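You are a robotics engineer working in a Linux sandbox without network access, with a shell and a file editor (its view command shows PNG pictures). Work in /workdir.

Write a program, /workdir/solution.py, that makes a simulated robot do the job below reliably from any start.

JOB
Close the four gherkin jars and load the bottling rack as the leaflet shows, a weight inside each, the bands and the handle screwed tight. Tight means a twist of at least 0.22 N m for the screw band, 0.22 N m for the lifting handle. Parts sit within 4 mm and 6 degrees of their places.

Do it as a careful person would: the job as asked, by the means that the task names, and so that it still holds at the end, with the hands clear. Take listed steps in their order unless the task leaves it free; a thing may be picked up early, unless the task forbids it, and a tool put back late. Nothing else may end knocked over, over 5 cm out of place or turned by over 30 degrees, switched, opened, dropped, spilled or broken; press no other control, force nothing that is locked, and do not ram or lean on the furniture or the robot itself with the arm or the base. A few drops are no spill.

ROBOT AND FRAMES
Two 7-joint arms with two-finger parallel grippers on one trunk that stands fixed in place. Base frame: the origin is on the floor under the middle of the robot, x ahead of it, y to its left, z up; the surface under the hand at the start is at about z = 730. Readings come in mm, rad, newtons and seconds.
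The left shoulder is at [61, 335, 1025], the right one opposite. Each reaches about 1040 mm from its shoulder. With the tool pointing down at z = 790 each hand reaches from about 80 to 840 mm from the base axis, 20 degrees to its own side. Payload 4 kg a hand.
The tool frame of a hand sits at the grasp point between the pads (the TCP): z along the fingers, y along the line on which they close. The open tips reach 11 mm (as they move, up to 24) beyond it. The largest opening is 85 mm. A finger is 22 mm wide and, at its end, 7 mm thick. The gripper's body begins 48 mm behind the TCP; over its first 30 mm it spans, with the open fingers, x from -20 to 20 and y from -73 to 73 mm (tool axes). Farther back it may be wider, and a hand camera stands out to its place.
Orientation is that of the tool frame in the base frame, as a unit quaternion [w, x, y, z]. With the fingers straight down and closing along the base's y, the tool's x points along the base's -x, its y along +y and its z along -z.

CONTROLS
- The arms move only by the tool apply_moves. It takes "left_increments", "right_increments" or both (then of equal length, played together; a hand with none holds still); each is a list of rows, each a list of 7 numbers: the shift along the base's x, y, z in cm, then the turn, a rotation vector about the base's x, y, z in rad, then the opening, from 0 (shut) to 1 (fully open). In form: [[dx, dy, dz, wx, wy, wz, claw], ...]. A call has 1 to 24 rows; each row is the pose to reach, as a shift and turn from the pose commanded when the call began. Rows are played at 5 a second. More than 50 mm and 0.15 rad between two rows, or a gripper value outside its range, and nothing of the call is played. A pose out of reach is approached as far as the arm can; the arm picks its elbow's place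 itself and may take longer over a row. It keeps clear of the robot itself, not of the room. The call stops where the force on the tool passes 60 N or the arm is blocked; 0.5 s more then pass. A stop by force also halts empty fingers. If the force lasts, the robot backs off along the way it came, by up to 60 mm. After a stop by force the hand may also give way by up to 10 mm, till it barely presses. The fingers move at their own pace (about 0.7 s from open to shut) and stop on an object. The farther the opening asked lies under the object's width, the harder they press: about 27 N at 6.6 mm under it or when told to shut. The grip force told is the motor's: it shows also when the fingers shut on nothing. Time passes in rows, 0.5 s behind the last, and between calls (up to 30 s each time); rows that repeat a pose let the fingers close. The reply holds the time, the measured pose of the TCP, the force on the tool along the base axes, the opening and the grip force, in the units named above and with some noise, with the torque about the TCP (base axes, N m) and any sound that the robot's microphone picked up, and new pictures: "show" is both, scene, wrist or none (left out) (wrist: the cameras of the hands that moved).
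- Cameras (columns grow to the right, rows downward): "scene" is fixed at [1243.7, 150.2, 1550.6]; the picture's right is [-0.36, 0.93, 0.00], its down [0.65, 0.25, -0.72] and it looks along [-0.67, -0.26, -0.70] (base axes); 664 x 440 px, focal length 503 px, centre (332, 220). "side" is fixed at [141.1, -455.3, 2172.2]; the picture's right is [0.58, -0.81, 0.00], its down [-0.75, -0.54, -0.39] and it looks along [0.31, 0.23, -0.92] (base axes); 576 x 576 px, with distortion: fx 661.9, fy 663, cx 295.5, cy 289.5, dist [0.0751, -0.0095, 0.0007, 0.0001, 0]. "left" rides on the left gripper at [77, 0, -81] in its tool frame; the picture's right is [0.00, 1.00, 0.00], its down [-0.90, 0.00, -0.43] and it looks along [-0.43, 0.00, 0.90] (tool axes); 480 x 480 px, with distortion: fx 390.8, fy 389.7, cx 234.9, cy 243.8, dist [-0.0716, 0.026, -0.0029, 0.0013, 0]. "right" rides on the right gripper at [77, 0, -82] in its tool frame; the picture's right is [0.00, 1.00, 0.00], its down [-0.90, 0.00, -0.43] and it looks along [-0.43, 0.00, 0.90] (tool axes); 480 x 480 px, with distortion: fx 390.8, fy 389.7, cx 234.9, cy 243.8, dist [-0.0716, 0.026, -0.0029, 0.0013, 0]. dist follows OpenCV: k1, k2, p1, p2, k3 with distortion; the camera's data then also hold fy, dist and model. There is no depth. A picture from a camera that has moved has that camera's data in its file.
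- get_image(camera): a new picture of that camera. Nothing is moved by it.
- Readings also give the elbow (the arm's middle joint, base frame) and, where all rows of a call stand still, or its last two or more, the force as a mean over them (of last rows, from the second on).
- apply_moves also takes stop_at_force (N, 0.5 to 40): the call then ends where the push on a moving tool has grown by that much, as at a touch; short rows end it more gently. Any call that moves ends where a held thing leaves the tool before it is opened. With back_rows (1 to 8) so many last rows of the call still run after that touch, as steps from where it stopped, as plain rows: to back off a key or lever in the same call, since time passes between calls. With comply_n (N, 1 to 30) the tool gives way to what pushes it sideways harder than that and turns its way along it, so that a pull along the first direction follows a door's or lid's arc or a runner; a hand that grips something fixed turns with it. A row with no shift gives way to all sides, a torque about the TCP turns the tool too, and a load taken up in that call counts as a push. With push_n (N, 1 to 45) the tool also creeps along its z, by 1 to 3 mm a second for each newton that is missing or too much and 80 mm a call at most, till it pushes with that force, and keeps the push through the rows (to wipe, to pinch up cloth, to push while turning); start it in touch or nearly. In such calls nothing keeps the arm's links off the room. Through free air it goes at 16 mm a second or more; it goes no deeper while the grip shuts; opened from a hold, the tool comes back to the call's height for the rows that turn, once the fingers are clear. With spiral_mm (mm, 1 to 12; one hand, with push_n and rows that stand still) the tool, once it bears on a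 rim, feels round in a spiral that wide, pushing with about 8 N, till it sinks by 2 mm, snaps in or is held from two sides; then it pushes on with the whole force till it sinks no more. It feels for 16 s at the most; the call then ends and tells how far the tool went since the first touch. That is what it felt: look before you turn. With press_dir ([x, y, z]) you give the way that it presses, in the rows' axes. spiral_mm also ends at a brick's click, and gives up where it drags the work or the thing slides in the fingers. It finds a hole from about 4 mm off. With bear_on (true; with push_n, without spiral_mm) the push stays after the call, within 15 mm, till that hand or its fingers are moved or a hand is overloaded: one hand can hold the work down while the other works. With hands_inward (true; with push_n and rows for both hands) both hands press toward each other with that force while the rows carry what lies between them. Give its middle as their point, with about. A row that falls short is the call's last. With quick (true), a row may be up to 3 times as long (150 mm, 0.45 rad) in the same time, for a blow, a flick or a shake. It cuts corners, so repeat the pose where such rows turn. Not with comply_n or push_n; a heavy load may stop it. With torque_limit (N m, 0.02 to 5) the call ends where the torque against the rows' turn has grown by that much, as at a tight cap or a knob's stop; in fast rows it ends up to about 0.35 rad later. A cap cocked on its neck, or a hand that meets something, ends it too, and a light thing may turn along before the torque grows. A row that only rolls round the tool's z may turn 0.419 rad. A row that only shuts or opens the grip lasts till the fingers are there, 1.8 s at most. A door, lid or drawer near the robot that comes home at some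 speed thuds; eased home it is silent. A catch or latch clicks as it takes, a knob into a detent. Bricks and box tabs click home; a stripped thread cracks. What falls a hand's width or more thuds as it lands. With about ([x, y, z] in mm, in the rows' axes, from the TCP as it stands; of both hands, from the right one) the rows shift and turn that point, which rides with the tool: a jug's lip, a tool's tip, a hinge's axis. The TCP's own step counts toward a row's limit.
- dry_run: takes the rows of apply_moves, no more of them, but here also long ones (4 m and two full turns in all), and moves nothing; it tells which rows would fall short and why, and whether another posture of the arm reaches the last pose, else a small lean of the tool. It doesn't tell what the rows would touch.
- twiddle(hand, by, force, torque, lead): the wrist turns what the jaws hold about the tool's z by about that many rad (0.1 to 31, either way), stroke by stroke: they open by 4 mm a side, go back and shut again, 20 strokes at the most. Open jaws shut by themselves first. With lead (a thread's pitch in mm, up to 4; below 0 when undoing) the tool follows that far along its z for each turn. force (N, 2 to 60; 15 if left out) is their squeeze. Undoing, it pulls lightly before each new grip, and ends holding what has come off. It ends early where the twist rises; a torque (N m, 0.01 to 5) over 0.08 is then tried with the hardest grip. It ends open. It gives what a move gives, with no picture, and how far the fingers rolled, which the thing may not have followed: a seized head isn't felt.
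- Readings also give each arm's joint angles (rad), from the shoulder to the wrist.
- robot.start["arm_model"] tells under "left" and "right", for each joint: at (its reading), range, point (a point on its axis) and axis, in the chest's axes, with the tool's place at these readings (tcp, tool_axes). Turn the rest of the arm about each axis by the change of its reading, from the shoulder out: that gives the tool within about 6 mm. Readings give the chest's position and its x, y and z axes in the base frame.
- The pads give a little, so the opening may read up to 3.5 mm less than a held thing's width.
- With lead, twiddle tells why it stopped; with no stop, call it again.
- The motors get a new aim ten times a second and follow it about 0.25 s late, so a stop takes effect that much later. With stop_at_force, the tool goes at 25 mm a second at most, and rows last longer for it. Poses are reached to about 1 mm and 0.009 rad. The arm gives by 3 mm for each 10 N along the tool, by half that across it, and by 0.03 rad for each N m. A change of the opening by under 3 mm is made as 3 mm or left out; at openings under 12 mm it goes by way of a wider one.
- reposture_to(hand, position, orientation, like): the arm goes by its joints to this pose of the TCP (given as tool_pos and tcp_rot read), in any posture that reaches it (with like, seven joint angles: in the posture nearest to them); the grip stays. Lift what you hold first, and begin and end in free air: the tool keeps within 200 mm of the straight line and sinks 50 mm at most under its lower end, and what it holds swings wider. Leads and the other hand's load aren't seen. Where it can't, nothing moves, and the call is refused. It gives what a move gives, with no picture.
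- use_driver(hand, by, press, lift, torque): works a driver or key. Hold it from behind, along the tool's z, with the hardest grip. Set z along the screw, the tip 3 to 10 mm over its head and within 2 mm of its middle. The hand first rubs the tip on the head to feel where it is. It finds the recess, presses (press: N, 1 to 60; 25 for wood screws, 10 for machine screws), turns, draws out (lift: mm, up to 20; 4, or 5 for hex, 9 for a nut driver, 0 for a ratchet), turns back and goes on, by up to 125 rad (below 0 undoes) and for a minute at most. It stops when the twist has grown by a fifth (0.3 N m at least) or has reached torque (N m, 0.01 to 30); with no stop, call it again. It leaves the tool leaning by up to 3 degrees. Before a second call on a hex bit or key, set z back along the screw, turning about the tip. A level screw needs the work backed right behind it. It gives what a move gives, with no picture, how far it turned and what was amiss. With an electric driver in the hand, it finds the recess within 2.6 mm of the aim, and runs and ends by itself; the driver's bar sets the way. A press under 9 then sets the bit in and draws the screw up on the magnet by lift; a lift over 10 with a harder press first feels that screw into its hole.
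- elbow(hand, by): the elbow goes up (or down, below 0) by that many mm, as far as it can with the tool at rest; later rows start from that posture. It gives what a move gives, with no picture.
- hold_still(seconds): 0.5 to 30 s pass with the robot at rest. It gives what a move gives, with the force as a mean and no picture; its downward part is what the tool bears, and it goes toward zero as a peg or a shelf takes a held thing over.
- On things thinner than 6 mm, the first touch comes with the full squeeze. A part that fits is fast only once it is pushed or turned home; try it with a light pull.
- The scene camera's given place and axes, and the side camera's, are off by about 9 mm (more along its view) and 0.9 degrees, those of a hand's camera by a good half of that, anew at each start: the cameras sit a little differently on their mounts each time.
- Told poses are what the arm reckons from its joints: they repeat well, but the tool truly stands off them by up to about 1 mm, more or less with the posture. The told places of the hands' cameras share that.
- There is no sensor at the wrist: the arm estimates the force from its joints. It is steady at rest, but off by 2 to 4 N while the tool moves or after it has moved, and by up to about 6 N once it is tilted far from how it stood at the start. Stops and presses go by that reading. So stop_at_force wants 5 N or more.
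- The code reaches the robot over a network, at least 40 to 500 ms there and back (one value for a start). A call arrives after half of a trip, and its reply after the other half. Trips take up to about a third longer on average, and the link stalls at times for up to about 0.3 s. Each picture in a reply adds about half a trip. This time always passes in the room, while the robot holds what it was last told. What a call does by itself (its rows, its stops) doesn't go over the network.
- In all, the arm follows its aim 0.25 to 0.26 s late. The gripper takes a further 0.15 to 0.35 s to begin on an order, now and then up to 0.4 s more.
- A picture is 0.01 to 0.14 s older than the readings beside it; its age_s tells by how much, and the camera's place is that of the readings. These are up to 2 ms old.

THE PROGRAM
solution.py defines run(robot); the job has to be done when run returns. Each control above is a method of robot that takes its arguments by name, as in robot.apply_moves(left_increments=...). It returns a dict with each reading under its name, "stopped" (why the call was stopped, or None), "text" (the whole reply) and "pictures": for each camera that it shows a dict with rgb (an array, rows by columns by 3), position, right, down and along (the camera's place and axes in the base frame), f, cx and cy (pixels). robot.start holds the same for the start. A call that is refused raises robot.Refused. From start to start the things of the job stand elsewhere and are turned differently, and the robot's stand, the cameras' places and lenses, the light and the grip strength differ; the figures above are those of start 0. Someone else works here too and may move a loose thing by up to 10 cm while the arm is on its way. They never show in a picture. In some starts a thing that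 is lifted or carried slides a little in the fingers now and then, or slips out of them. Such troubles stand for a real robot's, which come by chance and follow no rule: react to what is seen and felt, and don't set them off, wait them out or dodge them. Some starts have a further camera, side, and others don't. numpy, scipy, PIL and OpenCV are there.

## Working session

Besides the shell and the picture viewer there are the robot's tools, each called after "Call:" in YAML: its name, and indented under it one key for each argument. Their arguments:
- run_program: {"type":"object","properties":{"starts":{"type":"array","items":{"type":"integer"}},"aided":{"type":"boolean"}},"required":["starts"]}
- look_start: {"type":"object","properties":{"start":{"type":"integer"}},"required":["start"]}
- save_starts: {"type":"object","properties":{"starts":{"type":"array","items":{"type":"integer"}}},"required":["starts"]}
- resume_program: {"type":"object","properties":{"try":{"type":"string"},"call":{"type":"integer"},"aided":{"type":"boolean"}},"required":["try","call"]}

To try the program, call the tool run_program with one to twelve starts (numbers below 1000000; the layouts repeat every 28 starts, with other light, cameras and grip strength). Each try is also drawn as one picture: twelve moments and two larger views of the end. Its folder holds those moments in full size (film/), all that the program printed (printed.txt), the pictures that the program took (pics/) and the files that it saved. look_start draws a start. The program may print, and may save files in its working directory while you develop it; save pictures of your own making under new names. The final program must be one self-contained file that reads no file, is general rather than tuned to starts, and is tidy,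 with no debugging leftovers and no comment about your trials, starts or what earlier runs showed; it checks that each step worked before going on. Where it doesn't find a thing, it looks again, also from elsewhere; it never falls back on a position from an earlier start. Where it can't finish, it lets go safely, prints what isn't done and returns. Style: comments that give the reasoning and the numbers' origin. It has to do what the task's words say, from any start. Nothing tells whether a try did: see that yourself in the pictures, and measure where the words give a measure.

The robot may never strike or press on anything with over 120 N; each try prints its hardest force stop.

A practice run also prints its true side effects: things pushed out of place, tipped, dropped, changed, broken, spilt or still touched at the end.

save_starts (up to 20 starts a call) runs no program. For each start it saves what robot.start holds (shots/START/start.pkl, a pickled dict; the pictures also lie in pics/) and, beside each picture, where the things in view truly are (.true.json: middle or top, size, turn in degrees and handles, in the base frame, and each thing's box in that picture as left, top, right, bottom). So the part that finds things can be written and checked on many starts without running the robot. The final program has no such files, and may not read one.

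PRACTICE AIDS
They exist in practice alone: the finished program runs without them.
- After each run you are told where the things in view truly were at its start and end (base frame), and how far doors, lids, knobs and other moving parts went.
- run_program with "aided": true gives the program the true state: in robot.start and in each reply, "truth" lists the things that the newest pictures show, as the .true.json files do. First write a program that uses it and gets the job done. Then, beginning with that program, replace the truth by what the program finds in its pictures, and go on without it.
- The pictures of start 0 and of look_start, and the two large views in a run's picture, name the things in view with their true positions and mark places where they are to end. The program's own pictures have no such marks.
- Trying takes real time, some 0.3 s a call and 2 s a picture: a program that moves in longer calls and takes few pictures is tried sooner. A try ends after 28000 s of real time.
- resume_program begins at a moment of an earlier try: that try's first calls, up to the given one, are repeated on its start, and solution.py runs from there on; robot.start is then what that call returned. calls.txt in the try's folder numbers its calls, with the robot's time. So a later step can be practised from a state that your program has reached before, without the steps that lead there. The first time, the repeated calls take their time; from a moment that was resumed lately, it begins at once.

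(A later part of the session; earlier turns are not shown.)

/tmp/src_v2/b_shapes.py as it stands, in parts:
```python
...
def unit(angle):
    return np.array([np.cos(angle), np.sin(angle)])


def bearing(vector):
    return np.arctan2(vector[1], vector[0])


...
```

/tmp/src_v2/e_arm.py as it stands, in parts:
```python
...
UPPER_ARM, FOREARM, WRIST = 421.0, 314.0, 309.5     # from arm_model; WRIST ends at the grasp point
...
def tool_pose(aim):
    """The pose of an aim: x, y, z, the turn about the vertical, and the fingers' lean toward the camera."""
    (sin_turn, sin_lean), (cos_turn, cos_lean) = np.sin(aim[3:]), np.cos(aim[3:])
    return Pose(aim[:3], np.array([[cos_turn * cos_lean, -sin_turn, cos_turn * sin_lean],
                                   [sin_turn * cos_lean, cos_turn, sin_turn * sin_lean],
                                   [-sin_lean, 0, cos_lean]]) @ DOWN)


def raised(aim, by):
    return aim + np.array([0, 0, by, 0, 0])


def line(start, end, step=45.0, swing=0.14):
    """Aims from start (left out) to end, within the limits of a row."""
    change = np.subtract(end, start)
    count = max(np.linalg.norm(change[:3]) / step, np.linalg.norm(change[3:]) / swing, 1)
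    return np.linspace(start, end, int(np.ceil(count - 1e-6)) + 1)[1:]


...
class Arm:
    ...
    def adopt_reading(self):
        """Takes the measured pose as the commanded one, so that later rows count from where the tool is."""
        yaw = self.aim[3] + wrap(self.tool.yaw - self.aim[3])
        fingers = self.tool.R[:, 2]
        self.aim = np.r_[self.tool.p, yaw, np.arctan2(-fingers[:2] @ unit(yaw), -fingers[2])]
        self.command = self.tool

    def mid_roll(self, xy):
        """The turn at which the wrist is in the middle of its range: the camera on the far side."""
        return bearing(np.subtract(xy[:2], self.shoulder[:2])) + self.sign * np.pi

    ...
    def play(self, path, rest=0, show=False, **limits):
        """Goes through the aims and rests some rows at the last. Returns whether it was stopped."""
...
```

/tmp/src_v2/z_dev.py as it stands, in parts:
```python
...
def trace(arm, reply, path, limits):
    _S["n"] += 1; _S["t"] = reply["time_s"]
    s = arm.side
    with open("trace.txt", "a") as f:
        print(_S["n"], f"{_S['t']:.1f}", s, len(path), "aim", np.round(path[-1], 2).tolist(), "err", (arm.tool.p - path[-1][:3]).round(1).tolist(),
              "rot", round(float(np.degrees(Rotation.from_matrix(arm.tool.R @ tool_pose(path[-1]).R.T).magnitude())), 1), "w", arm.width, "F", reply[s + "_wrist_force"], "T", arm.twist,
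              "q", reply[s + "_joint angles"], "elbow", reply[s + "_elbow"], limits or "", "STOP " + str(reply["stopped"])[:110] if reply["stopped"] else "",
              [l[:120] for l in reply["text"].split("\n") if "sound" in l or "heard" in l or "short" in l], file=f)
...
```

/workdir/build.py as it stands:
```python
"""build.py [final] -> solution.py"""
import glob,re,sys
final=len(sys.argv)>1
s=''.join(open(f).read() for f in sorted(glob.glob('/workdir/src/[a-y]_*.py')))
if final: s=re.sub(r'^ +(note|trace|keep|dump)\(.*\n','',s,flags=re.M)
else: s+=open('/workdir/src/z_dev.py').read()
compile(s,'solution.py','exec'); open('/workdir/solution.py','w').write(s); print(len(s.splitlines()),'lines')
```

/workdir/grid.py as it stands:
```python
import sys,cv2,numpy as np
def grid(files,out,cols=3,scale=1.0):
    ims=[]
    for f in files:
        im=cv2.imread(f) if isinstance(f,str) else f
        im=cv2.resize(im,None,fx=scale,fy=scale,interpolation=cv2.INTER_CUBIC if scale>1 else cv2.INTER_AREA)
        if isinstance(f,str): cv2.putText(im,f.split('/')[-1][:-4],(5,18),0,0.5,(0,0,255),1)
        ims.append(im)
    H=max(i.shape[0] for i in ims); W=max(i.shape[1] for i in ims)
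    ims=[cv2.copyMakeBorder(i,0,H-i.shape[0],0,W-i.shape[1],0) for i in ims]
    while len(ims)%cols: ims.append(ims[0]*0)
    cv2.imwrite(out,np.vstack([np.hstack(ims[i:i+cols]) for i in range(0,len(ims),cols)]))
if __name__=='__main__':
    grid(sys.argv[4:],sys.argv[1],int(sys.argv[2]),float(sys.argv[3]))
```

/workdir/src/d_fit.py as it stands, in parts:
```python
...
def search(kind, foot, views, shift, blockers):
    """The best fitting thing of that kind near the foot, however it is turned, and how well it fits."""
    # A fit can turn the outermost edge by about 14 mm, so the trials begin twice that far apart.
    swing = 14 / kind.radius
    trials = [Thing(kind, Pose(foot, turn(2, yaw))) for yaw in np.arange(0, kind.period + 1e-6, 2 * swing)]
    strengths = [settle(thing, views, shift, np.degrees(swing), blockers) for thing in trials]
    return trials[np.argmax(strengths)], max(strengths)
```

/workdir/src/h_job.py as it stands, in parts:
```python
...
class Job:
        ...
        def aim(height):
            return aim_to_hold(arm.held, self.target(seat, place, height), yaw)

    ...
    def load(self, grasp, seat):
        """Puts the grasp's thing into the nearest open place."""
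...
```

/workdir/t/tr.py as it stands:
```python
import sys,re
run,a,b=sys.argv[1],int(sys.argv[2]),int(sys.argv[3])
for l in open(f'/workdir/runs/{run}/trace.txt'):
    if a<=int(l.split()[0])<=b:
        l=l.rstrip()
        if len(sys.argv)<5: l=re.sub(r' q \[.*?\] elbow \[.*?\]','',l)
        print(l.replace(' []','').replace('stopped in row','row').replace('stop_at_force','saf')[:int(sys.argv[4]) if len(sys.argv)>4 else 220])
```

```bash
cd /workdir && python3 t/tr.py 018_start25 76 80; python3 t/tr.py 018_start35 63 66;  python3 t/tr.py 018_start35 123 126; echo; python3 t/tr.py 018_start2 368 424 | grep -v "right 2[0-9]\|left" | cut -c1-200 | head -50; grep -n "" runs/018_start2/notes.txt | tail -42 | head -34| cut -c1-190
```

```text
76 258.1 left 8 aim [719.62, 280.09, 885.72, 2.6, 0.0] err [-0.5, 0.6, 0.1] rot 0.4 w 71.5 F [0.5, -0.9, 1.1] T 0.07  
77 263.7 left 8 aim [719.91, 280.28, 780.72, 2.57, 0.0] err [0.9, -0.7, -0.2] rot 0.3 w 71.5 F [2.4, 0.3, 0.3] T -0.02 {'saf': 8.0} 
78 266.0 left 2 aim [719.91, 280.28, 780.72, 2.57, 0.0] err [0.9, -0.6, 0.3] rot 0.3 w 58.0 F [2.2, 0.9, 0.9] T 0.06  
79 267.6 left 2 aim [719.91, 280.28, 780.72, 2.57, 0.0] err [0.9, -0.6, 0.3] rot 0.3 w 66.5 F [2.3, 0.8, 0.2] T 0.07  
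80 270.2 left 9 aim [720.8, 279.7, 950.0, 2.57, 0.0] err [-0.4, 0.0, -0.5] rot 0.3 w 66.5 F [0.8, -0.2, 0.4] T -0.06  
63 188.8 left 24 aim [581.07, 534.68, 885.72, 3.84, 0.0] err [0.5, 0.1, -0.2] rot 0.3 w 70.5 F [-1.1, 0.5, -1.4] T 0.19  
64 193.9 left 8 aim [581.33, 532.79, 780.72, 3.81, 0.0] err [-0.3, 0.5, -0.0] rot 0.1 w 70.5 F [-0.8, 0.4, 0.7] T 0.16 {'saf': 8.0} 
65 196.0 left 2 aim [581.33, 532.79, 780.72, 3.81, 0.0] err [-0.0, 0.4, 0.5] rot 0.2 w 57.9 F [-1.1, 0.4, 0.4] T 0.07  
66 197.4 left 2 aim [581.33, 532.79, 780.72, 3.81, 0.0] err [0.1, 0.4, 0.5] rot 0.2 w 66.3 F [-1.2, 0.5, 0.5] T 0.08  
123 404.6 left 13 aim [560.76, 201.22, 885.72, 3.59, 0.0] err [-0.1, -0.2, 0.6] rot 0.4 w 70.5 F [-1.6, 0.2, -1.1] T 0.02  
124 409.8 left 8 aim [560.29, 200.93, 780.72, 3.62, 0.0] err [-0.3, 0.1, -0.8] rot 0.5 w 70.5 F [-0.7, 0.0, 0.0] T 0.23 {'saf': 8.0} 
125 411.9 left 2 aim [560.29, 200.93, 780.72, 3.62, 0.0] err [-0.1, -0.0, 0.1] rot 0.4 w 57.9 F [-1.0, -0.5, 3.1] T 0.16  
126 413.1 left 2 aim [560.29, 200.93, 780.72, 3.62, 0.0] err [-0.4, -0.3, -0.8] rot 0.5 w 66.3 F [-0.2, 0.2, -0.2] T -0.01  

368 1106.0 right 2 aim [602.48, -252.92, 764.5, -4.52, -0.7] err [-0.4, -0.6, 0.1] rot 0.2 w 73.9 F [-0.3, -1.1, 1.6] T 0.07  
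369 1107.9 right 6 aim [602.1, -253.5, 826.1, -4.52, -0.7] err [0.9, 0.4, -0.0] rot 0.1 w 73.9 F [-0.9, 0.1, 0.1] T -0.1  
370 1112.5 right 10 aim [600.79, -242.94, 830.02, -4.52, 0.0] err [0.1, -0.5, 0.6] rot 0.3 w 73.9 F [0.0, -0.5, -0.2] T 0.08  
371 1116.3 right 6 aim [600.04, -242.2, 761.02, -4.53, 0.0] err [-0.3, 0.5, -0.9] rot 0.3 w 73.9 F [-0.1, -0.7, 2.6] T 0.15 {'saf': 8.0} 
372 1118.3 right 2 aim [600.04, -242.2, 761.02, -4.53, 0.0] err [-0.2, 0.3, 0.4] rot 0.4 w 60.1 F [0.0, -0.4, 4.8] T 0.14  
373 1122.0 right 15 aim [559.81, -8.79, 917.4, -3.13, 0.0] err [0.3, 0.2, 0.1] rot 0.5 w 60.1 F [-1.7, -0.9, 0.0] T 0.01  
374 1124.8 right 7 aim [559.08, -8.74, 887.41, -3.13, 0.0] err [0.4, -0.4, 3.3] rot 0.1 w 60.1 F [-1.1, -2.8, 7.7] T 0.08 {'saf': 8.0} 
375 1127.1 right 8 aim [559.08, -8.74, 887.17, -4.13, 0.0] err [0.8, 0.5, 3.4] rot 0.2 w 60.1 F [1.5, 0.2, 8.0] T 0.06 {'torque_limit': 0.45} 
376 1129.0 right 2 aim [559.08, -8.74, 887.17, -4.13, 0.0] err [0.8, 0.5, 3.3] rot 0.2 w 76.3 F [-0.6, 0.1, 1.6] T 0.01  
378 1135.3 right 2 aim [559.08, -8.74, 887.17, -0.99, 0.0] err [1.3, -0.5, 0.3] rot 54.4 w 21.6 F [2.4, -1.4, 2.2] T -0.01  
379 1136.6 right 2 aim [559.08, -8.74, 887.17, -0.99, 0.0] err [-0.4, -0.5, -0.7] rot 54.4 w 29.7 F [0.1, -0.4, 0.0] T -0.02  
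380 1137.8 right 4 aim [558.7, -9.2, 950.0, -1.94, -0.0] err [-2.4, -0.1, -47.7] rot 0.7 w 29.7 F [0.2, -0.8, 0.6] T 0.08   ['right hand out of reach, approached as far as the arm can: row 2 (row 2: j
389 1170.3 right 6 aim [530.0, -335.0, 1050.0, -3.44, 0.0] err [-1.6, 0.5, -47.6] rot 0.2 w 85.1 F [-0.4, -0.9, 1.0] T 0.04  
390 1173.9 right 17 aim [470.0, -145.0, 1060.0, -1.41, 0.3] err [6.8, -30.5, -50.1] rot 19.8 w 85.1 F [0.4, 0.3, 2.3] T 0.1   ['right hand out of reach, approached as far as the arm can: row 13 (row 1
391 1178.1 right 17 aim [730.0, -145.0, 1070.0, -3.46, 0.6] err [7.4, -30.5, -49.9] rot 19.6 w 85.1 F [1.0, 0.0, 1.5] T 0.06  
392 1180.8 right 9 aim [720.0, -435.0, 1070.0, -3.89, 0.6] err [7.2, -30.7, -48.9] rot 19.6 w 85.1 F [0.1, -0.4, 1.3] T 0.11  
393 1183.6 right 10 aim [610.0, -465.0, 1090.0, -4.97, 0.6] err [6.9, -29.8, -48.9] rot 19.4 w 85.1 F [0.4, -0.2, 0.8] T 0.0  
394 1185.7 right 6 aim [480.0, -435.0, 1070.0, -5.38, 0.44] err [6.8, -30.1, -49.9] rot 19.6 w 85.1 F [1.3, -0.9, 1.8] T -0.06  
395 1189.5 right 15 aim [510.0, -450.0, 970.0, -3.39, 0.0] err [7.2, -30.2, -49.6] rot 19.5 w 85.1 F [-0.6, 0.4, 1.3] T 0.05  
397 1207.9 right 13 aim [560.97, -8.22, 960.02, -3.72, 0.0] err [-0.1, -0.1, 0.2] rot 0.2 w 74.4 F [0.5, -0.2, 0.9] T 0.02  
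398 1211.7 right 6 aim [560.84, -8.97, 891.02, -3.75, 0.0] err [0.6, -0.0, -0.5] rot 0.3 w 74.4 F [0.2, -0.7, 3.0] T 0.16 {'saf': 8.0} 
399 1213.9 right 2 aim [560.84, -8.97, 891.02, -3.75, 0.0] err [0.2, -0.6, 0.3] rot 0.4 w 60.1 F [0.4, -0.8, 2.8] T 0.12  
400 1217.4 right 10 aim [560.9, -8.77, 917.3, -3.13, -0.0] err [0.3, -0.6, -1.2] rot 0.3 w 60.1 F [0.0, -0.9, 0.2] T 0.06  
401 1220.3 right 7 aim [555.59, -9.79, 887.29, -3.14, -0.0] err [0.7, -0.6, 4.5] rot 0.3 w 60.1 F [1.5, -1.4, 2.8] T 0.11 {'saf': 8.0} STOP row 7 (right hand): the force on the tool changed by as much
402 1222.6 right 8 aim [555.59, -9.79, 891.61, -4.13, -0.0] err [0.5, -1.0, -0.0] rot 0.3 w 60.1 F [2.1, -3.1, 1.8] T 0.13 {'torque_limit': 0.45} 
403 1224.1 right 2 aim [555.59, -9.79, 891.61, -4.13, -0.0] err [0.1, 0.3, -0.2] rot 0.2 w 76.8 F [0.1, -1.3, 1.5] T -0.01  
405 1231.6 right 2 aim [555.59, -9.79, 891.61, -0.99, 0.0] err [0.2, 0.1, 1.2] rot 53.8 w 21.6 F [1.2, -1.4, 1.9] T -0.02  
406 1233.1 right 2 aim [555.59, -9.79, 891.61, -0.99, 0.0] err [-0.8, 0.7, 0.3] rot 53.8 w 29.7 F [0.5, 0.5, 0.3] T -0.02  
407 1234.1 right 3 aim [554.8, -9.1, 950.0, -1.93, -0.0] err [0.6, -1.6, -53.1] rot 0.4 w 29.7 F [0.0, -0.5, -0.7] T 0.07   ['right hand out of reach, approached as far as the arm can: row 1 (row 1: j
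416 1266.2 right 8 aim [500.0, -265.0, 1050.0, -2.68, 0.0] err [0.8, -1.4, -53.5] rot 0.3 w 85.1 F [0.1, -0.7, 1.2] T -0.04  
417 1268.7 right 17 aim [440.0, -75.0, 1060.0, -0.64, 0.3] err [31.3, -102.1, -59.3] rot 63.5 w 85.1 F [0.1, -0.5, 1.8] T 0.09   ['right hand out of reach, approached as far as the arm can: row 8 (row
418 1273.2 right 18 aim [700.0, -75.0, 1070.0, -2.76, 0.6] err [30.8, -101.8, -59.0] rot 63.7 w 85.1 F [-0.5, -0.3, 1.5] T 0.07  
419 1275.8 right 9 aim [690.0, -365.0, 1070.0, -3.19, 0.6] err [31.2, -102.4, -59.4] rot 63.4 w 85.1 F [0.7, 0.7, 0.7] T 0.03  
420 1278.6 right 10 aim [580.0, -395.0, 1090.0, -4.26, 0.6] err [30.9, -102.0, -59.2] rot 63.6 w 85.1 F [-0.1, -0.3, 0.3] T 0.03  
421 1280.5 right 5 aim [450.0, -365.0, 1070.0, -4.62, 0.44] err [30.9, -102.0, -58.8] rot 63.3 w 85.1 F [0.6, -0.8, 0.8] T -0.03  
422 1283.3 right 10 aim [510.0, -450.0, 970.0, -3.39, 0.0] err [31.0, -102.0, -59.4] rot 63.4 w 85.1 F [-0.4, 0.5, 1.7] T -0.08  
200:352 1062 rack 0.6 [-0.31  0.36] 0.06
201:353 1066 insert ring (0, 0) try 0 proud 0.5
202:355 1069 rack 0.58 [ 0.12 -0.12] -0.17
203:355 1069 placed ring 0.65 [-0.51 -0.44] in rack [-0.1  0.1] free 0.65 [-0.3 -0.4  0.7]
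204:355 1069 light 0.23
205:356 1073 look handle right 0.63 [ 592.4 -230.3] [-0.7 -0.2] 1.2 lean 0 merit 7.6
206:362 1087 down handle 0.62 [1.1 3.6] -1.5
207:363 1092 look handle right 0.63 [ 599.9 -237.6] [-1.2 -1.2] 1.4 lean 50 merit 7.5
208:369 1108 down handle 0.72 [-0.1 -2.9] 0.3
209:369 1108 elbow right -0.894 [ 0.4  0.5 -0.5]
210:370 1112 look handle right 0.6 [ 600.  -242.2] [-0.8  0.7] -0.8 lean 0 merit 5.4
211:373 1122 load handle 0.77 [-0.7 -0.3  0. ] 0.0 slid 0.78 [-2.5  0.   2.3]
212:373 1122 rack 0.62 [-0.05  0.36] -0.16
213:374 1125 insert handle (0, 0) try 0 proud -0.7
214:375 1127 stroke 1.0 of 25.13 False 0.06 60.1 890.6
215:378 1135 HITCH the handle has come off its thread
216:388 1166 elbow right -0.84 [ -1.6   0.  -47.4]
217:395 1190 find rack [0.52, 0.14, 0.11, 0.05, 0.05]
218:395 1190 find handle [0.07]
219:395 1190 scene [('rack', 561, -9)] cpu 74
220:396 1201 rack 0.6 [-0.57  0.57] -0.03
221:396 1201 inspect handle 0.7
222:396 1201 elbow right -0.424 [-0.6  0.   0.2]
223:397 1208 look handle right 0.73 [560.8  -9. ] [-0.1 -0.7] -2.2 lean 0 merit 5.7
224:400 1217 load handle 0.74 [-1.1  0.5  0. ] 0.0 slid 0.75 [-2.1  0.3  1.4]
225:400 1217 rack 0.62 [-4.22 -1.56] -0.5
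226:401 1220 insert handle (0, 0) try 0 proud 0.5
227:402 1223 stroke 0.99 of 25.13 False 0.13 60.1 891.6
228:405 1232 HITCH the handle has come off its thread
229:415 1261 elbow right -0.74 [  0.7  -1.4 -53.4]
230:422 1283 find rack [0.55, 0.18, 0.12, 0.05, 0.05]
231:422 1283 find handle [0.13, 0.12, 0.09, 0.07]
232:422 1283 scene [('rack', 555, -10)] cpu 83
233:422 1283 HITCH row 1 steps farther than a row can; nothing moved
```

```bash
cd /workdir && for s in 2 17 25 35 42; do python3 - $s <<'E'
import sys,re
s=sys.argv[1]
T={int(l.split()[0]):l for l in open(f'runs/018_start{s}/trace.txt')}
out=[]
for l in open(f'runs/018_start{s}/notes.txt'):
    w=l.split()
    if w[2]=='look' and w[3]=='jar':
        n=int(w[0])+2; out.append((w[w.index('lean')+1],re.search(r' w ([\d.]+)',T[n]).group(1)))
print(s,out)
E
done
```

```text
2 [('0', '51.9'), ('0', '56.1'), ('0', '55.7'), ('0', '51.9'), ('0', '52.8'), ('0', '51.9'), ('0', '52.4')]
17 [('0', '55.7'), ('0', '57.6'), ('0', '55.2'), ('0', '55.2'), ('0', '56.1'), ('0', '51.9'), ('12', '45.5'), ('0', '56.1'), ('0', '53.2')]
25 [('0', '53.5'), ('12', '54.8'), ('0', '52.0'), ('12', '46.8'), ('0', '58.0'), ('0', '58.3'), ('0', '57.6'), ('0', '57.6'), ('0', '58.0')]
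35 [('0', '46.8'), ('0', '57.9'), ('0', '57.9'), ('0', '57.9'), ('0', '57.9'), ('0', '57.9')]
42 [('0', '52.1'), ('0', '52.1'), ('24', '52.1'), ('0', '52.1'), ('45', '45.9'), ('0', '52.1')]
```

```bash
cd /workdir && grep -n "Grip(" /tmp/src_v1/b_sparts.py | cut -c1-170; python3 t/tr.py 018_start2 362 380 460 | sed -e 's/ F \[[^]]*\]//' -e 's/ err \[[^]]*\]//'; python3 - <<'E'
import pickle
s=pickle.load(open('/workdir/shots/2/start.pkl','rb'))
print([j['range'] for j in s['arm_model']['right']['joints']] if 'joints' in s['arm_model']['right'] else s['arm_model']['right'])
E
```

```text
42:    QUARTER, "any", (0, 86, 15), 127, Grip(92, 13, 16, 50))
45:    QUARTER, "green", (0, 22, 50), 31, Grip(53, 7.5, 52, 70, tuple(np.arange(4) * QUARTER)), Grip(78, 11, 47, 68))
48:    0, "pale", (0, 17, 6.5), 19, Grip(17.5, 3, 14, 30), Grip(14, 5.5, 14, 34))
51:    0, "pale", (19, 23, 12), 23.5, Grip(9, 4, 47, 62), Grip(9, 6, 47, 62))
54:    0, "gold", (19, 26.5, 22), 27.5, Grip(16, 5, 55, 70), Grip(13, 9, 55, 70))
61:    QUARTER, "grey", (62, 70, 3), 71, Grip(12, 6.5, 22, 44, tuple((np.arange(8) + 0.5) * QUARTER / 2)))
65:    np.pi, "dark", (0, 9, 36), 31, Grip(27, 7, 60, 74, (0, np.pi)))
70:    2 * np.pi, "dark", (0, 12, 14), 31, Grip(9.5, 5.5, 60, 74, (0, np.pi)),
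71:    Grip(10, 6, 36, 52, (QUARTER, -QUARTER), 9))
362 1086.6 right 5 aim [609.2, -242.0, 810.93, -1.87, 0.0] rot 0.2 w 51.7 T 0.05 q [0.012, 0.838, -0.255, 1.405, 0.23, 0.929, 0.944] elbow [371.9, -332.0, 1307.9]  
363 1091.6 right 21 aim [595.28, -234.41, 816.65, -3.48, 0.87] rot 0.2 w 74.8 T 0.3 q [0.686, 0.785, 0.25, 2.175, -0.897, -0.611, 0.054] elbow [294.9, -145.1, 1321.0]  
364 1095.2 right 6 aim [594.0, -235.76, 753.65, -3.45, 0.87] rot 0.3 w 74.8 T 0.13 q [0.618, 0.962, 0.169, 2.168, -0.759, -0.756, -0.115] elbow [345.1, -133.9, 1265.0] {'saf': 8.0} 
365 1097.4 right 2 aim [594.0, -235.76, 753.65, -3.45, 0.87] rot 0.3 w 60.1 T 0.12 q [0.618, 0.96, 0.171, 2.168, -0.759, -0.756, -0.115] elbow [345.1, -133.9, 1265.0]  
366 1102.5 right 18 aim [602.48, -252.92, 778.18, -4.52, -0.7] rot 0.3 w 60.1 T 0.05 q [-0.66, 1.361, -1.114, 1.253, -2.691, -1.121, 1.588] elbow [378.9, -588.9, 1117.9]  
367 1104.3 right 3 aim [602.48, -252.92, 761.18, -4.52, -0.7] rot 0.4 w 60.1 T 0.1 q [-0.658, 1.386, -1.107, 1.25, -2.679, -1.11, 1.599] elbow [381.1, -589.1, 1108.1] {'saf': 7.0} STOP row 3 (right hand): the force on the tool changed by as much as was asked; the commanded pose now l
368 1106.0 right 2 aim [602.48, -252.92, 764.5, -4.52, -0.7] rot 0.2 w 73.9 T 0.07 q [-0.66, 1.381, -1.107, 1.26, -2.674, -1.1, 1.597] elbow [380.1, -589.1, 1109.8]  
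369 1107.9 right 6 aim [602.1, -253.5, 826.1, -4.52, -0.7] rot 0.1 w 73.9 T -0.1 q [-0.668, 1.295, -1.161, 1.251, -2.709, -1.18, 1.55] elbow [371.0, -586.9, 1144.9]  
370 1112.5 right 10 aim [600.79, -242.94, 830.02, -4.52, 0.0] rot 0.3 w 73.9 T 0.08 q [-0.258, 0.939, -0.813, 1.405, -2.429, -1.108, 1.093] elbow [383.9, -422.9, 1276.9]  
371 1116.3 right 6 aim [600.04, -242.2, 761.02, -4.53, 0.0] rot 0.3 w 73.9 T 0.15 q [-0.232, 1.033, -0.75, 1.461, -2.346, -0.967, 1.016] elbow [408.2, -419.1, 1244.0] {'saf': 8.0} 
372 1118.3 right 2 aim [600.04, -242.2, 761.02, -4.53, 0.0] rot 0.4 w 60.1 T 0.14 q [-0.232, 1.03, -0.75, 1.463, -2.346, -0.967, 1.016] elbow [407.1, -419.1, 1245.1]  
373 1122.0 right 15 aim [559.81, -8.79, 917.4, -3.13, 0.0] rot 0.5 w 60.1 T 0.01 q [0.145, 1.012, -1.108, 1.101, -2.267, -1.464, 2.075] elbow [411.1, -288.0, 1252.9]  
374 1124.8 right 7 aim [559.08, -8.74, 887.41, -3.13, 0.0] rot 0.1 w 60.1 T 0.08 q [0.143, 1.044, -1.093, 1.134, -2.248, -1.422, 2.054] elbow [418.0, -286.9, 1242.1] {'saf': 8.0} 
375 1127.1 right 8 aim [559.08, -8.74, 887.17, -4.13, 0.0] rot 0.2 w 60.1 T 0.06 q [0.194, 0.979, -0.918, 1.129, -2.395, -1.354, 1.131] elbow [401.2, -271.0, 1264.2] {'torque_limit': 0.45} 
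376 1129.0 right 2 aim [559.08, -8.74, 887.17, -4.13, 0.0] rot 0.2 w 76.3 T 0.01 q [0.194, 0.979, -0.918, 1.127, -2.395, -1.356, 1.131] elbow [401.2, -271.0, 1264.2]  
377 1133.6 right 23 aim [559.08, -8.74, 887.17, -0.99, 0.0] rot 54.3 w 76.3 T 0.06 q [0.126, 1.429, -1.864, 1.133, -1.576, -1.897, 3.063] elbow [474.0, -290.9, 1090.0]   ['right hand out of reach, approached as far as the arm can: row 17 (row 17: joint 7 at its end (1 is at the shoulder); sh']
378 1135.3 right 2 aim [559.08, -8.74, 887.17, -0.99, 0.0] rot 54.4 w 21.6 T -0.01 q [0.126, 1.426, -1.861, 1.133, -1.576, -1.897, 3.063] elbow [474.0, -290.9, 1091.1]  
379 1136.6 right 2 aim [559.08, -8.74, 887.17, -0.99, 0.0] rot 54.4 w 29.7 T -0.02 q [0.124, 1.429, -1.861, 1.14, -1.576, -1.895, 3.058] elbow [474.1, -291.8, 1090.0]  
380 1137.8 right 4 aim [558.7, -9.2, 950.0, -1.94, -0.0] rot 0.7 w 29.7 T 0.08 q [0.169, 1.497, -2.068, 1.133, -1.414, -2.049, 3.053] elbow [476.0, -274.0, 1060.9]   ['right hand out of reach, approached as far as the arm can: row 2 (row 2: joint 6, 7 at its end (1 is at the shoulder); s']
{'at': [0.73234, 0.32358, -0.05411, 1.44217, 0.0171, 1.37776, 2.3541], 'range': [[-3.05433, 3.05433], [-2.19911, 2.19911], [-3.05433, 3.05433], [0.03491, 2.53073], [-3.05433, 3.05433], [-2.04204, 2.04204], [-3.05433, 3.05433]], 'point': [[60.0, -330.0, -128.4], [63.6, -334.0, 0.0], [117.6, -294.0, 199.5], [162.8, -244.8, 399.0], [302.7, -95.4, 358.9], [375.9, -21.7, 338.4], [375.6, -21.7, 171.0]], 'axis': [[0.0, 0.0, 1.0], [-0.6686, 0.7436, 0.0], [-0.2364, -0.2126, -0.9481], [-0.7058, 0.7082, 0.0172], [-0.6926, -0.6949, 0.1932], [-0.7082, 0.706, 0.0004], [0.0013, 0.0007, 1.0]], 'slides': [False, False, False, False, False, False, False], 'tcp': [375.4, -21.8, 28.9], 'tool_axes': [[-1.0, 0.0005, 0.0013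], [0.0005, 1.0, -0.0007], [-0.0013, -0.0007, -1.0]]}
```

```bash
cd /workdir && python3 - <<'E'
import glob,re,numpy as np
from lab import *
for d in sorted(glob.glob('runs/01[4-8]*')):
    rows=[]
    for l in open(d+'/trace.txt'):
        w=l.split(); q=np.array(eval(re.search(r' q (\[.*?\])',l).group(1))); aim=np.array(eval(re.search(r'aim (\[.*?\])',l).group(1)))
        sign=1 if w[2]=='left' else -1; T=tool_pose(aim); wr=T([0,0,-WRIST])-[61,335*sign,1025]; sp=np.linalg.norm(wr)
        fore=np.arcsin(wr[2]/sp)-np.arccos(min(1,(FOREARM**2+sp**2-UPPER_ARM**2)/(2*FOREARM*sp)))
        nrm=np.r_[np.sin(fore)*unit(bearing(wr)),-np.cos(fore)]
        if abs(q[4])>1.3 or q[5]<0.3 or nrm@T.R[:,2]<0.25: rows.append(f"{w[0]}{w[2][0]} sw{q[2]:.1f} j5 {q[4]:.1f} j6 {q[5]:.1f} m{nrm@T.R[:,2]:.2f}")
    print(d[5:],len(rows),' | '.join(rows[:9]))
E
grep -n "" runs/018_start2/calls.txt | awk -F'[ \t]+' '1' | grep -n "111[0-9]\.\|110[6-9]\." | cut -c1-140
```

```text
014_start0 6 140r sw1.6 j5 1.5 j6 1.4 m0.70 | 141r sw1.5 j5 1.5 j6 1.5 m0.65 | 146l sw1.7 j5 1.6 j6 1.6 m0.79 | 147l sw1.7 j5 1.5 j6 1.6 m0.76 | 152r sw1.7 j5 1.6 j6 1.6 m0.79 | 153r sw1.7 j5 1.5 j6 1.6 m0.76
014_start1 11 155l sw1.6 j5 1.6 j6 1.7 m0.79 | 156l sw1.6 j5 1.6 j6 1.7 m0.76 | 169l sw1.6 j5 1.4 j6 1.7 m1.00 | 170l sw1.6 j5 1.4 j6 1.7 m0.97 | 171l sw1.6 j5 1.4 j6 1.7 m0.97 | 172l sw1.6 j5 1.4 j6 1.7 m0.99 | 175l sw1.5 j5 1.5 j6 1.2 m0.69 | 176l sw1.4 j5 1.5 j6 1.3 m0.63 | 177l sw1.7 j5 1.3 j6 1.6 m0.75
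015_start0 4 282r sw0.4 j5 0.1 j6 -0.2 m-0.16 | 283r sw0.5 j5 -0.0 j6 -0.4 m-0.37 | 284r sw0.6 j5 -0.1 j6 -0.4 m-0.45 | 285r sw0.6 j5 -0.1 j6 -0.4 m-0.45
015_start1 1 76r sw0.3 j5 -0.4 j6 0.6 m0.24
015_start14 4 132l sw-0.4 j5 0.1 j6 -0.2 m-0.26 | 133l sw-0.3 j5 0.1 j6 -0.3 m-0.29 | 134l sw-0.3 j5 0.1 j6 -0.3 m-0.29 | 135l sw-0.4 j5 0.1 j6 -0.1 m-0.15
016_start1 0 
017_start17 0 
017_start2 10 133l sw-0.2 j5 -0.1 j6 -0.0 m-0.04 | 134l sw-0.2 j5 -0.1 j6 -0.1 m-0.08 | 135l sw-0.2 j5 -0.1 j6 -0.1 m-0.08 | 136l sw-0.2 j5 -0.1 j6 0.0 m0.02 | 193l sw0.0 j5 -0.1 j6 -0.1 m-0.07 | 194l sw0.0 j5 -0.1 j6 -0.1 m-0.10 | 195l sw0.0 j5 -0.1 j6 -0.1 m-0.10 | 196l sw0.1 j5 -0.1 j6 -0.0 m-0.02 | 402r sw1.1 j5 -0.6 j6 0.4 m0.16
017_start25 0 
017_start29 7 140l sw0.1 j5 -0.1 j6 -0.0 m-0.05 | 141l sw0.1 j5 -0.1 j6 -0.1 m-0.09 | 142l sw0.1 j5 -0.1 j6 -0.1 m-0.09 | 143l sw0.1 j5 -0.1 j6 0.0 m0.01 | 311r sw1.0 j5 0.1 j6 0.2 m0.06 | 312r sw0.9 j5 0.1 j6 0.0 m-0.08 | 313r sw0.9 j5 0.1 j6 0.0 m-0.08
017_start35 0 
017_start42 4 220l sw-0.3 j5 -0.0 j6 -0.2 m-0.25 | 221l sw-0.3 j5 -0.0 j6 -0.3 m-0.29 | 222l sw-0.3 j5 -0.0 j6 -0.3 m-0.29 | 223l sw-0.3 j5 -0.0 j6 -0.1 m-0.14
018_start17 4 411l sw0.9 j5 0.0 j6 0.3 m0.14 | 412l sw0.9 j5 0.0 j6 0.2 m0.08 | 413l sw0.9 j5 -0.1 j6 0.2 m0.01 | 414l sw0.9 j5 -0.1 j6 0.2 m0.01
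018_start2 57 166l sw-0.2 j5 0.0 j6 -0.0 m-0.05 | 167l sw-0.2 j5 0.0 j6 -0.1 m-0.08 | 168l sw-0.2 j5 0.0 j6 -0.1 m-0.08 | 169l sw-0.2 j5 0.0 j6 0.0 m0.02 | 204l sw0.1 j5 0.0 j6 -0.1 m-0.07 | 205l sw0.1 j5 0.0 j6 -0.1 m-0.10 | 206l sw0.0 j5 0.0 j6 -0.1 m-0.10 | 207l sw0.1 j5 0.0 j6 0.0 m0.02 | 312l sw0.0 j5 0.0 j6 0.3 m0.30
018_start25 0 
018_start35 0 
018_start42 4 103l sw-0.2 j5 0.2 j6 -0.3 m-0.27 | 104l sw-0.2 j5 0.2 j6 -0.3 m-0.31 | 105l sw-0.2 j5 0.2 j6 -0.3 m-0.31 | 106l sw-0.3 j5 0.3 j6 -0.1 m-0.15
375:375:375 1106.0 s apply_moves
376:376:376 1107.9 s apply_moves
377:377:377 1109.7 s elbow
378:378:378 1112.5 s apply_moves
379:379:379 1116.3 s apply_moves
380:380:380 1118.3 s apply_moves
```

```bash
cd /workdir && cat t/exp.sh; cat > /tmp/e1.py <<'E'
def run(robot):
    arm = Arm(robot, "right")
    arm.aim[3] = -4.52; arm.adopt_reading()
    print(arm.aim, robot.start["right_joint angles"])
    high = raised(arm.aim, 150)
    goal = np.array([500, -300, 1030, arm.mid_roll((500, -300)), 0])
    arm.play([*line(arm.aim, high), *line(high, goal)])
    r = robot.hold_still(seconds=0.5); print(r["time_s"], r["right_joint angles"], r["right_tool_pos"])
    x, y, z, w = Rotation.from_matrix(tool_pose(goal).R).as_quat()
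    try:
        r = robot.reposture_to(hand="right", position=goal[:3].tolist(), orientation=[w, x, y, z], like=[0.1, 0.4, 0, 1.4, 0, 1.35, 0])
        print(r["text"])
    except robot.Refused as e:
        print("refused", e)
E
sh t/exp.sh /tmp/e1.py
```

```text
#!/bin/bash
# exp.sh file : solution = library + the run() in file
cd /workdir; python3 build.py >/dev/null; cat $1 >> solution.py
```

Call:
resume_program:
  try: "runs/018_start2"
  call: 378

```text
start 2: the program ran to its end; ended at 1128 s after 3 calls; force stops 0; side effects: none; picture: runs/019_start2/film.png
truly, at the start (base frame, mm): bottling rack middle [660.0, 0.0, 799.0], turned -90.0 degrees; square gherkin jar middle [723.0, 178.0, 775.0], turned -30.0 degrees; pickle weight middle [869.0, 27.0, 740.0], turned -51.0 degrees; glass lid middle [617.0, 317.0, 736.0], turned 9.0 degrees; square gherkin jar middle [699.0, 353.0, 775.0], turned 25.0 degrees; pickle weight middle [462.0, 313.0, 740.0], turned 140.0 degrees; glass lid middle [566.0, 181.0, 736.0], turned 83.0 degrees; square gherkin jar middle [596.0, 537.0, 775.0], turned -180.0 degrees; pickle weight middle [737.0, 537.0, 740.0], turned 58.0 degrees; glass lid middle [920.0, 434.0, 736.0], turned -71.0 degrees; square gherkin jar middle [569.0, 406.0, 775.0], turned 141.0 degrees; pickle weight middle [466.0, 117.0, 740.0], turned 74.0 degrees; glass lid middle [474.0, 506.0, 736.0], turned 72.0 degrees; hold-down ring middle [630.0, -394.0, 739.0], turned 94.0 degrees; screw band middle [488.0, -50.0, 741.0], turned 85.0 degrees; screw band middle [832.0, -67.0, 741.0], turned 170.0 degrees
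truly, at the end (base frame, mm): bottling rack middle [561.0, -9.0, 799.0], turned -90.0 degrees; square gherkin jar middle [515.0, -57.0, 782.0], turned 0.0 degrees; pickle weight middle [514.0, -56.0, 809.0], turned -17.0 degrees; glass lid middle [608.0, -56.0, 827.0], turned 85.0 degrees; square gherkin jar middle [514.0, 37.0, 782.0], turned 1.0 degrees; pickle weight middle [514.0, 36.0, 809.0], turned 112.0 degrees; glass lid middle [607.0, 37.0, 827.0], turned -8.0 degrees; square gherkin jar middle [607.0, 38.0, 782.0], turned 91.0 degrees; pickle weight middle [608.0, -56.0, 809.0], turned 121.0 degrees; glass lid middle [515.0, -58.0, 827.0], turned -63.0 degrees; square gherkin jar middle [609.0, -56.0, 782.0], turned 90.0 degrees; pickle weight middle [606.0, 36.0, 809.0], turned 9.0 degrees; glass lid middle [514.0, 36.0, 827.0], turned 14.0 degrees; hold-down ring middle [560.0, -9.0, 845.0], turned 90.0 degrees; screw band middle [515.0, -57.0, 824.0], turned -84.0 degrees; screw band middle [607.0, 38.0, 824.0], turned -48.0 degrees
[ 6.01000000e+02 -2.43500000e+02  8.30600000e+02 -4.51980090e+00
 -1.81515097e-03] [-0.258, 0.939, -0.813, 1.405, -2.429, -1.108, 1.093]
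1117.5 [-0.677, 0.712, -1.407, 1.484, -2.436, -1.527, 2.506] [500.6, -299.7, 1029.4]
time_s: 1127.5
left_tool_pos: [510.0, 449.9, 970.9]
left_tcp_rot: [-0.001, 0.992, 0.125, 0.0]
left_wrist_force: [0.5, 0.1, -0.3]
left_torque: [0.01, 0.19, 0.1]
left_grip_width: 84.7
left_grip_force: 0.0
left_joint angles: [-0.04, 0.442, 0.332, 1.557, -0.15, 1.168, 0.152]
left_elbow: [241.1, 343.1, 1404.0]
right_tool_pos: [499.8, -300.2, 1029.5]
right_tcp_rot: [-0.002, 0.999, 0.039, 0.0]
right_wrist_force: [0.2, 0.7, 0.4]
right_torque: [-0.1, 0.04, 0.09]
right_grip_width: 73.9
right_grip_force: 0.1
right_joint angles: [0.012, 0.337, -0.07, 1.503, 0.021, 1.304, -0.005]
right_elbow: [199.1, -334.0, 1421.9]
chest position: [0.1, -0.0, 1024.8]
chest axes: [[1.0, 0.0, 0.0], [0.0, 1.0, 0.0], [0.0, 0.0, 1.0]]
```

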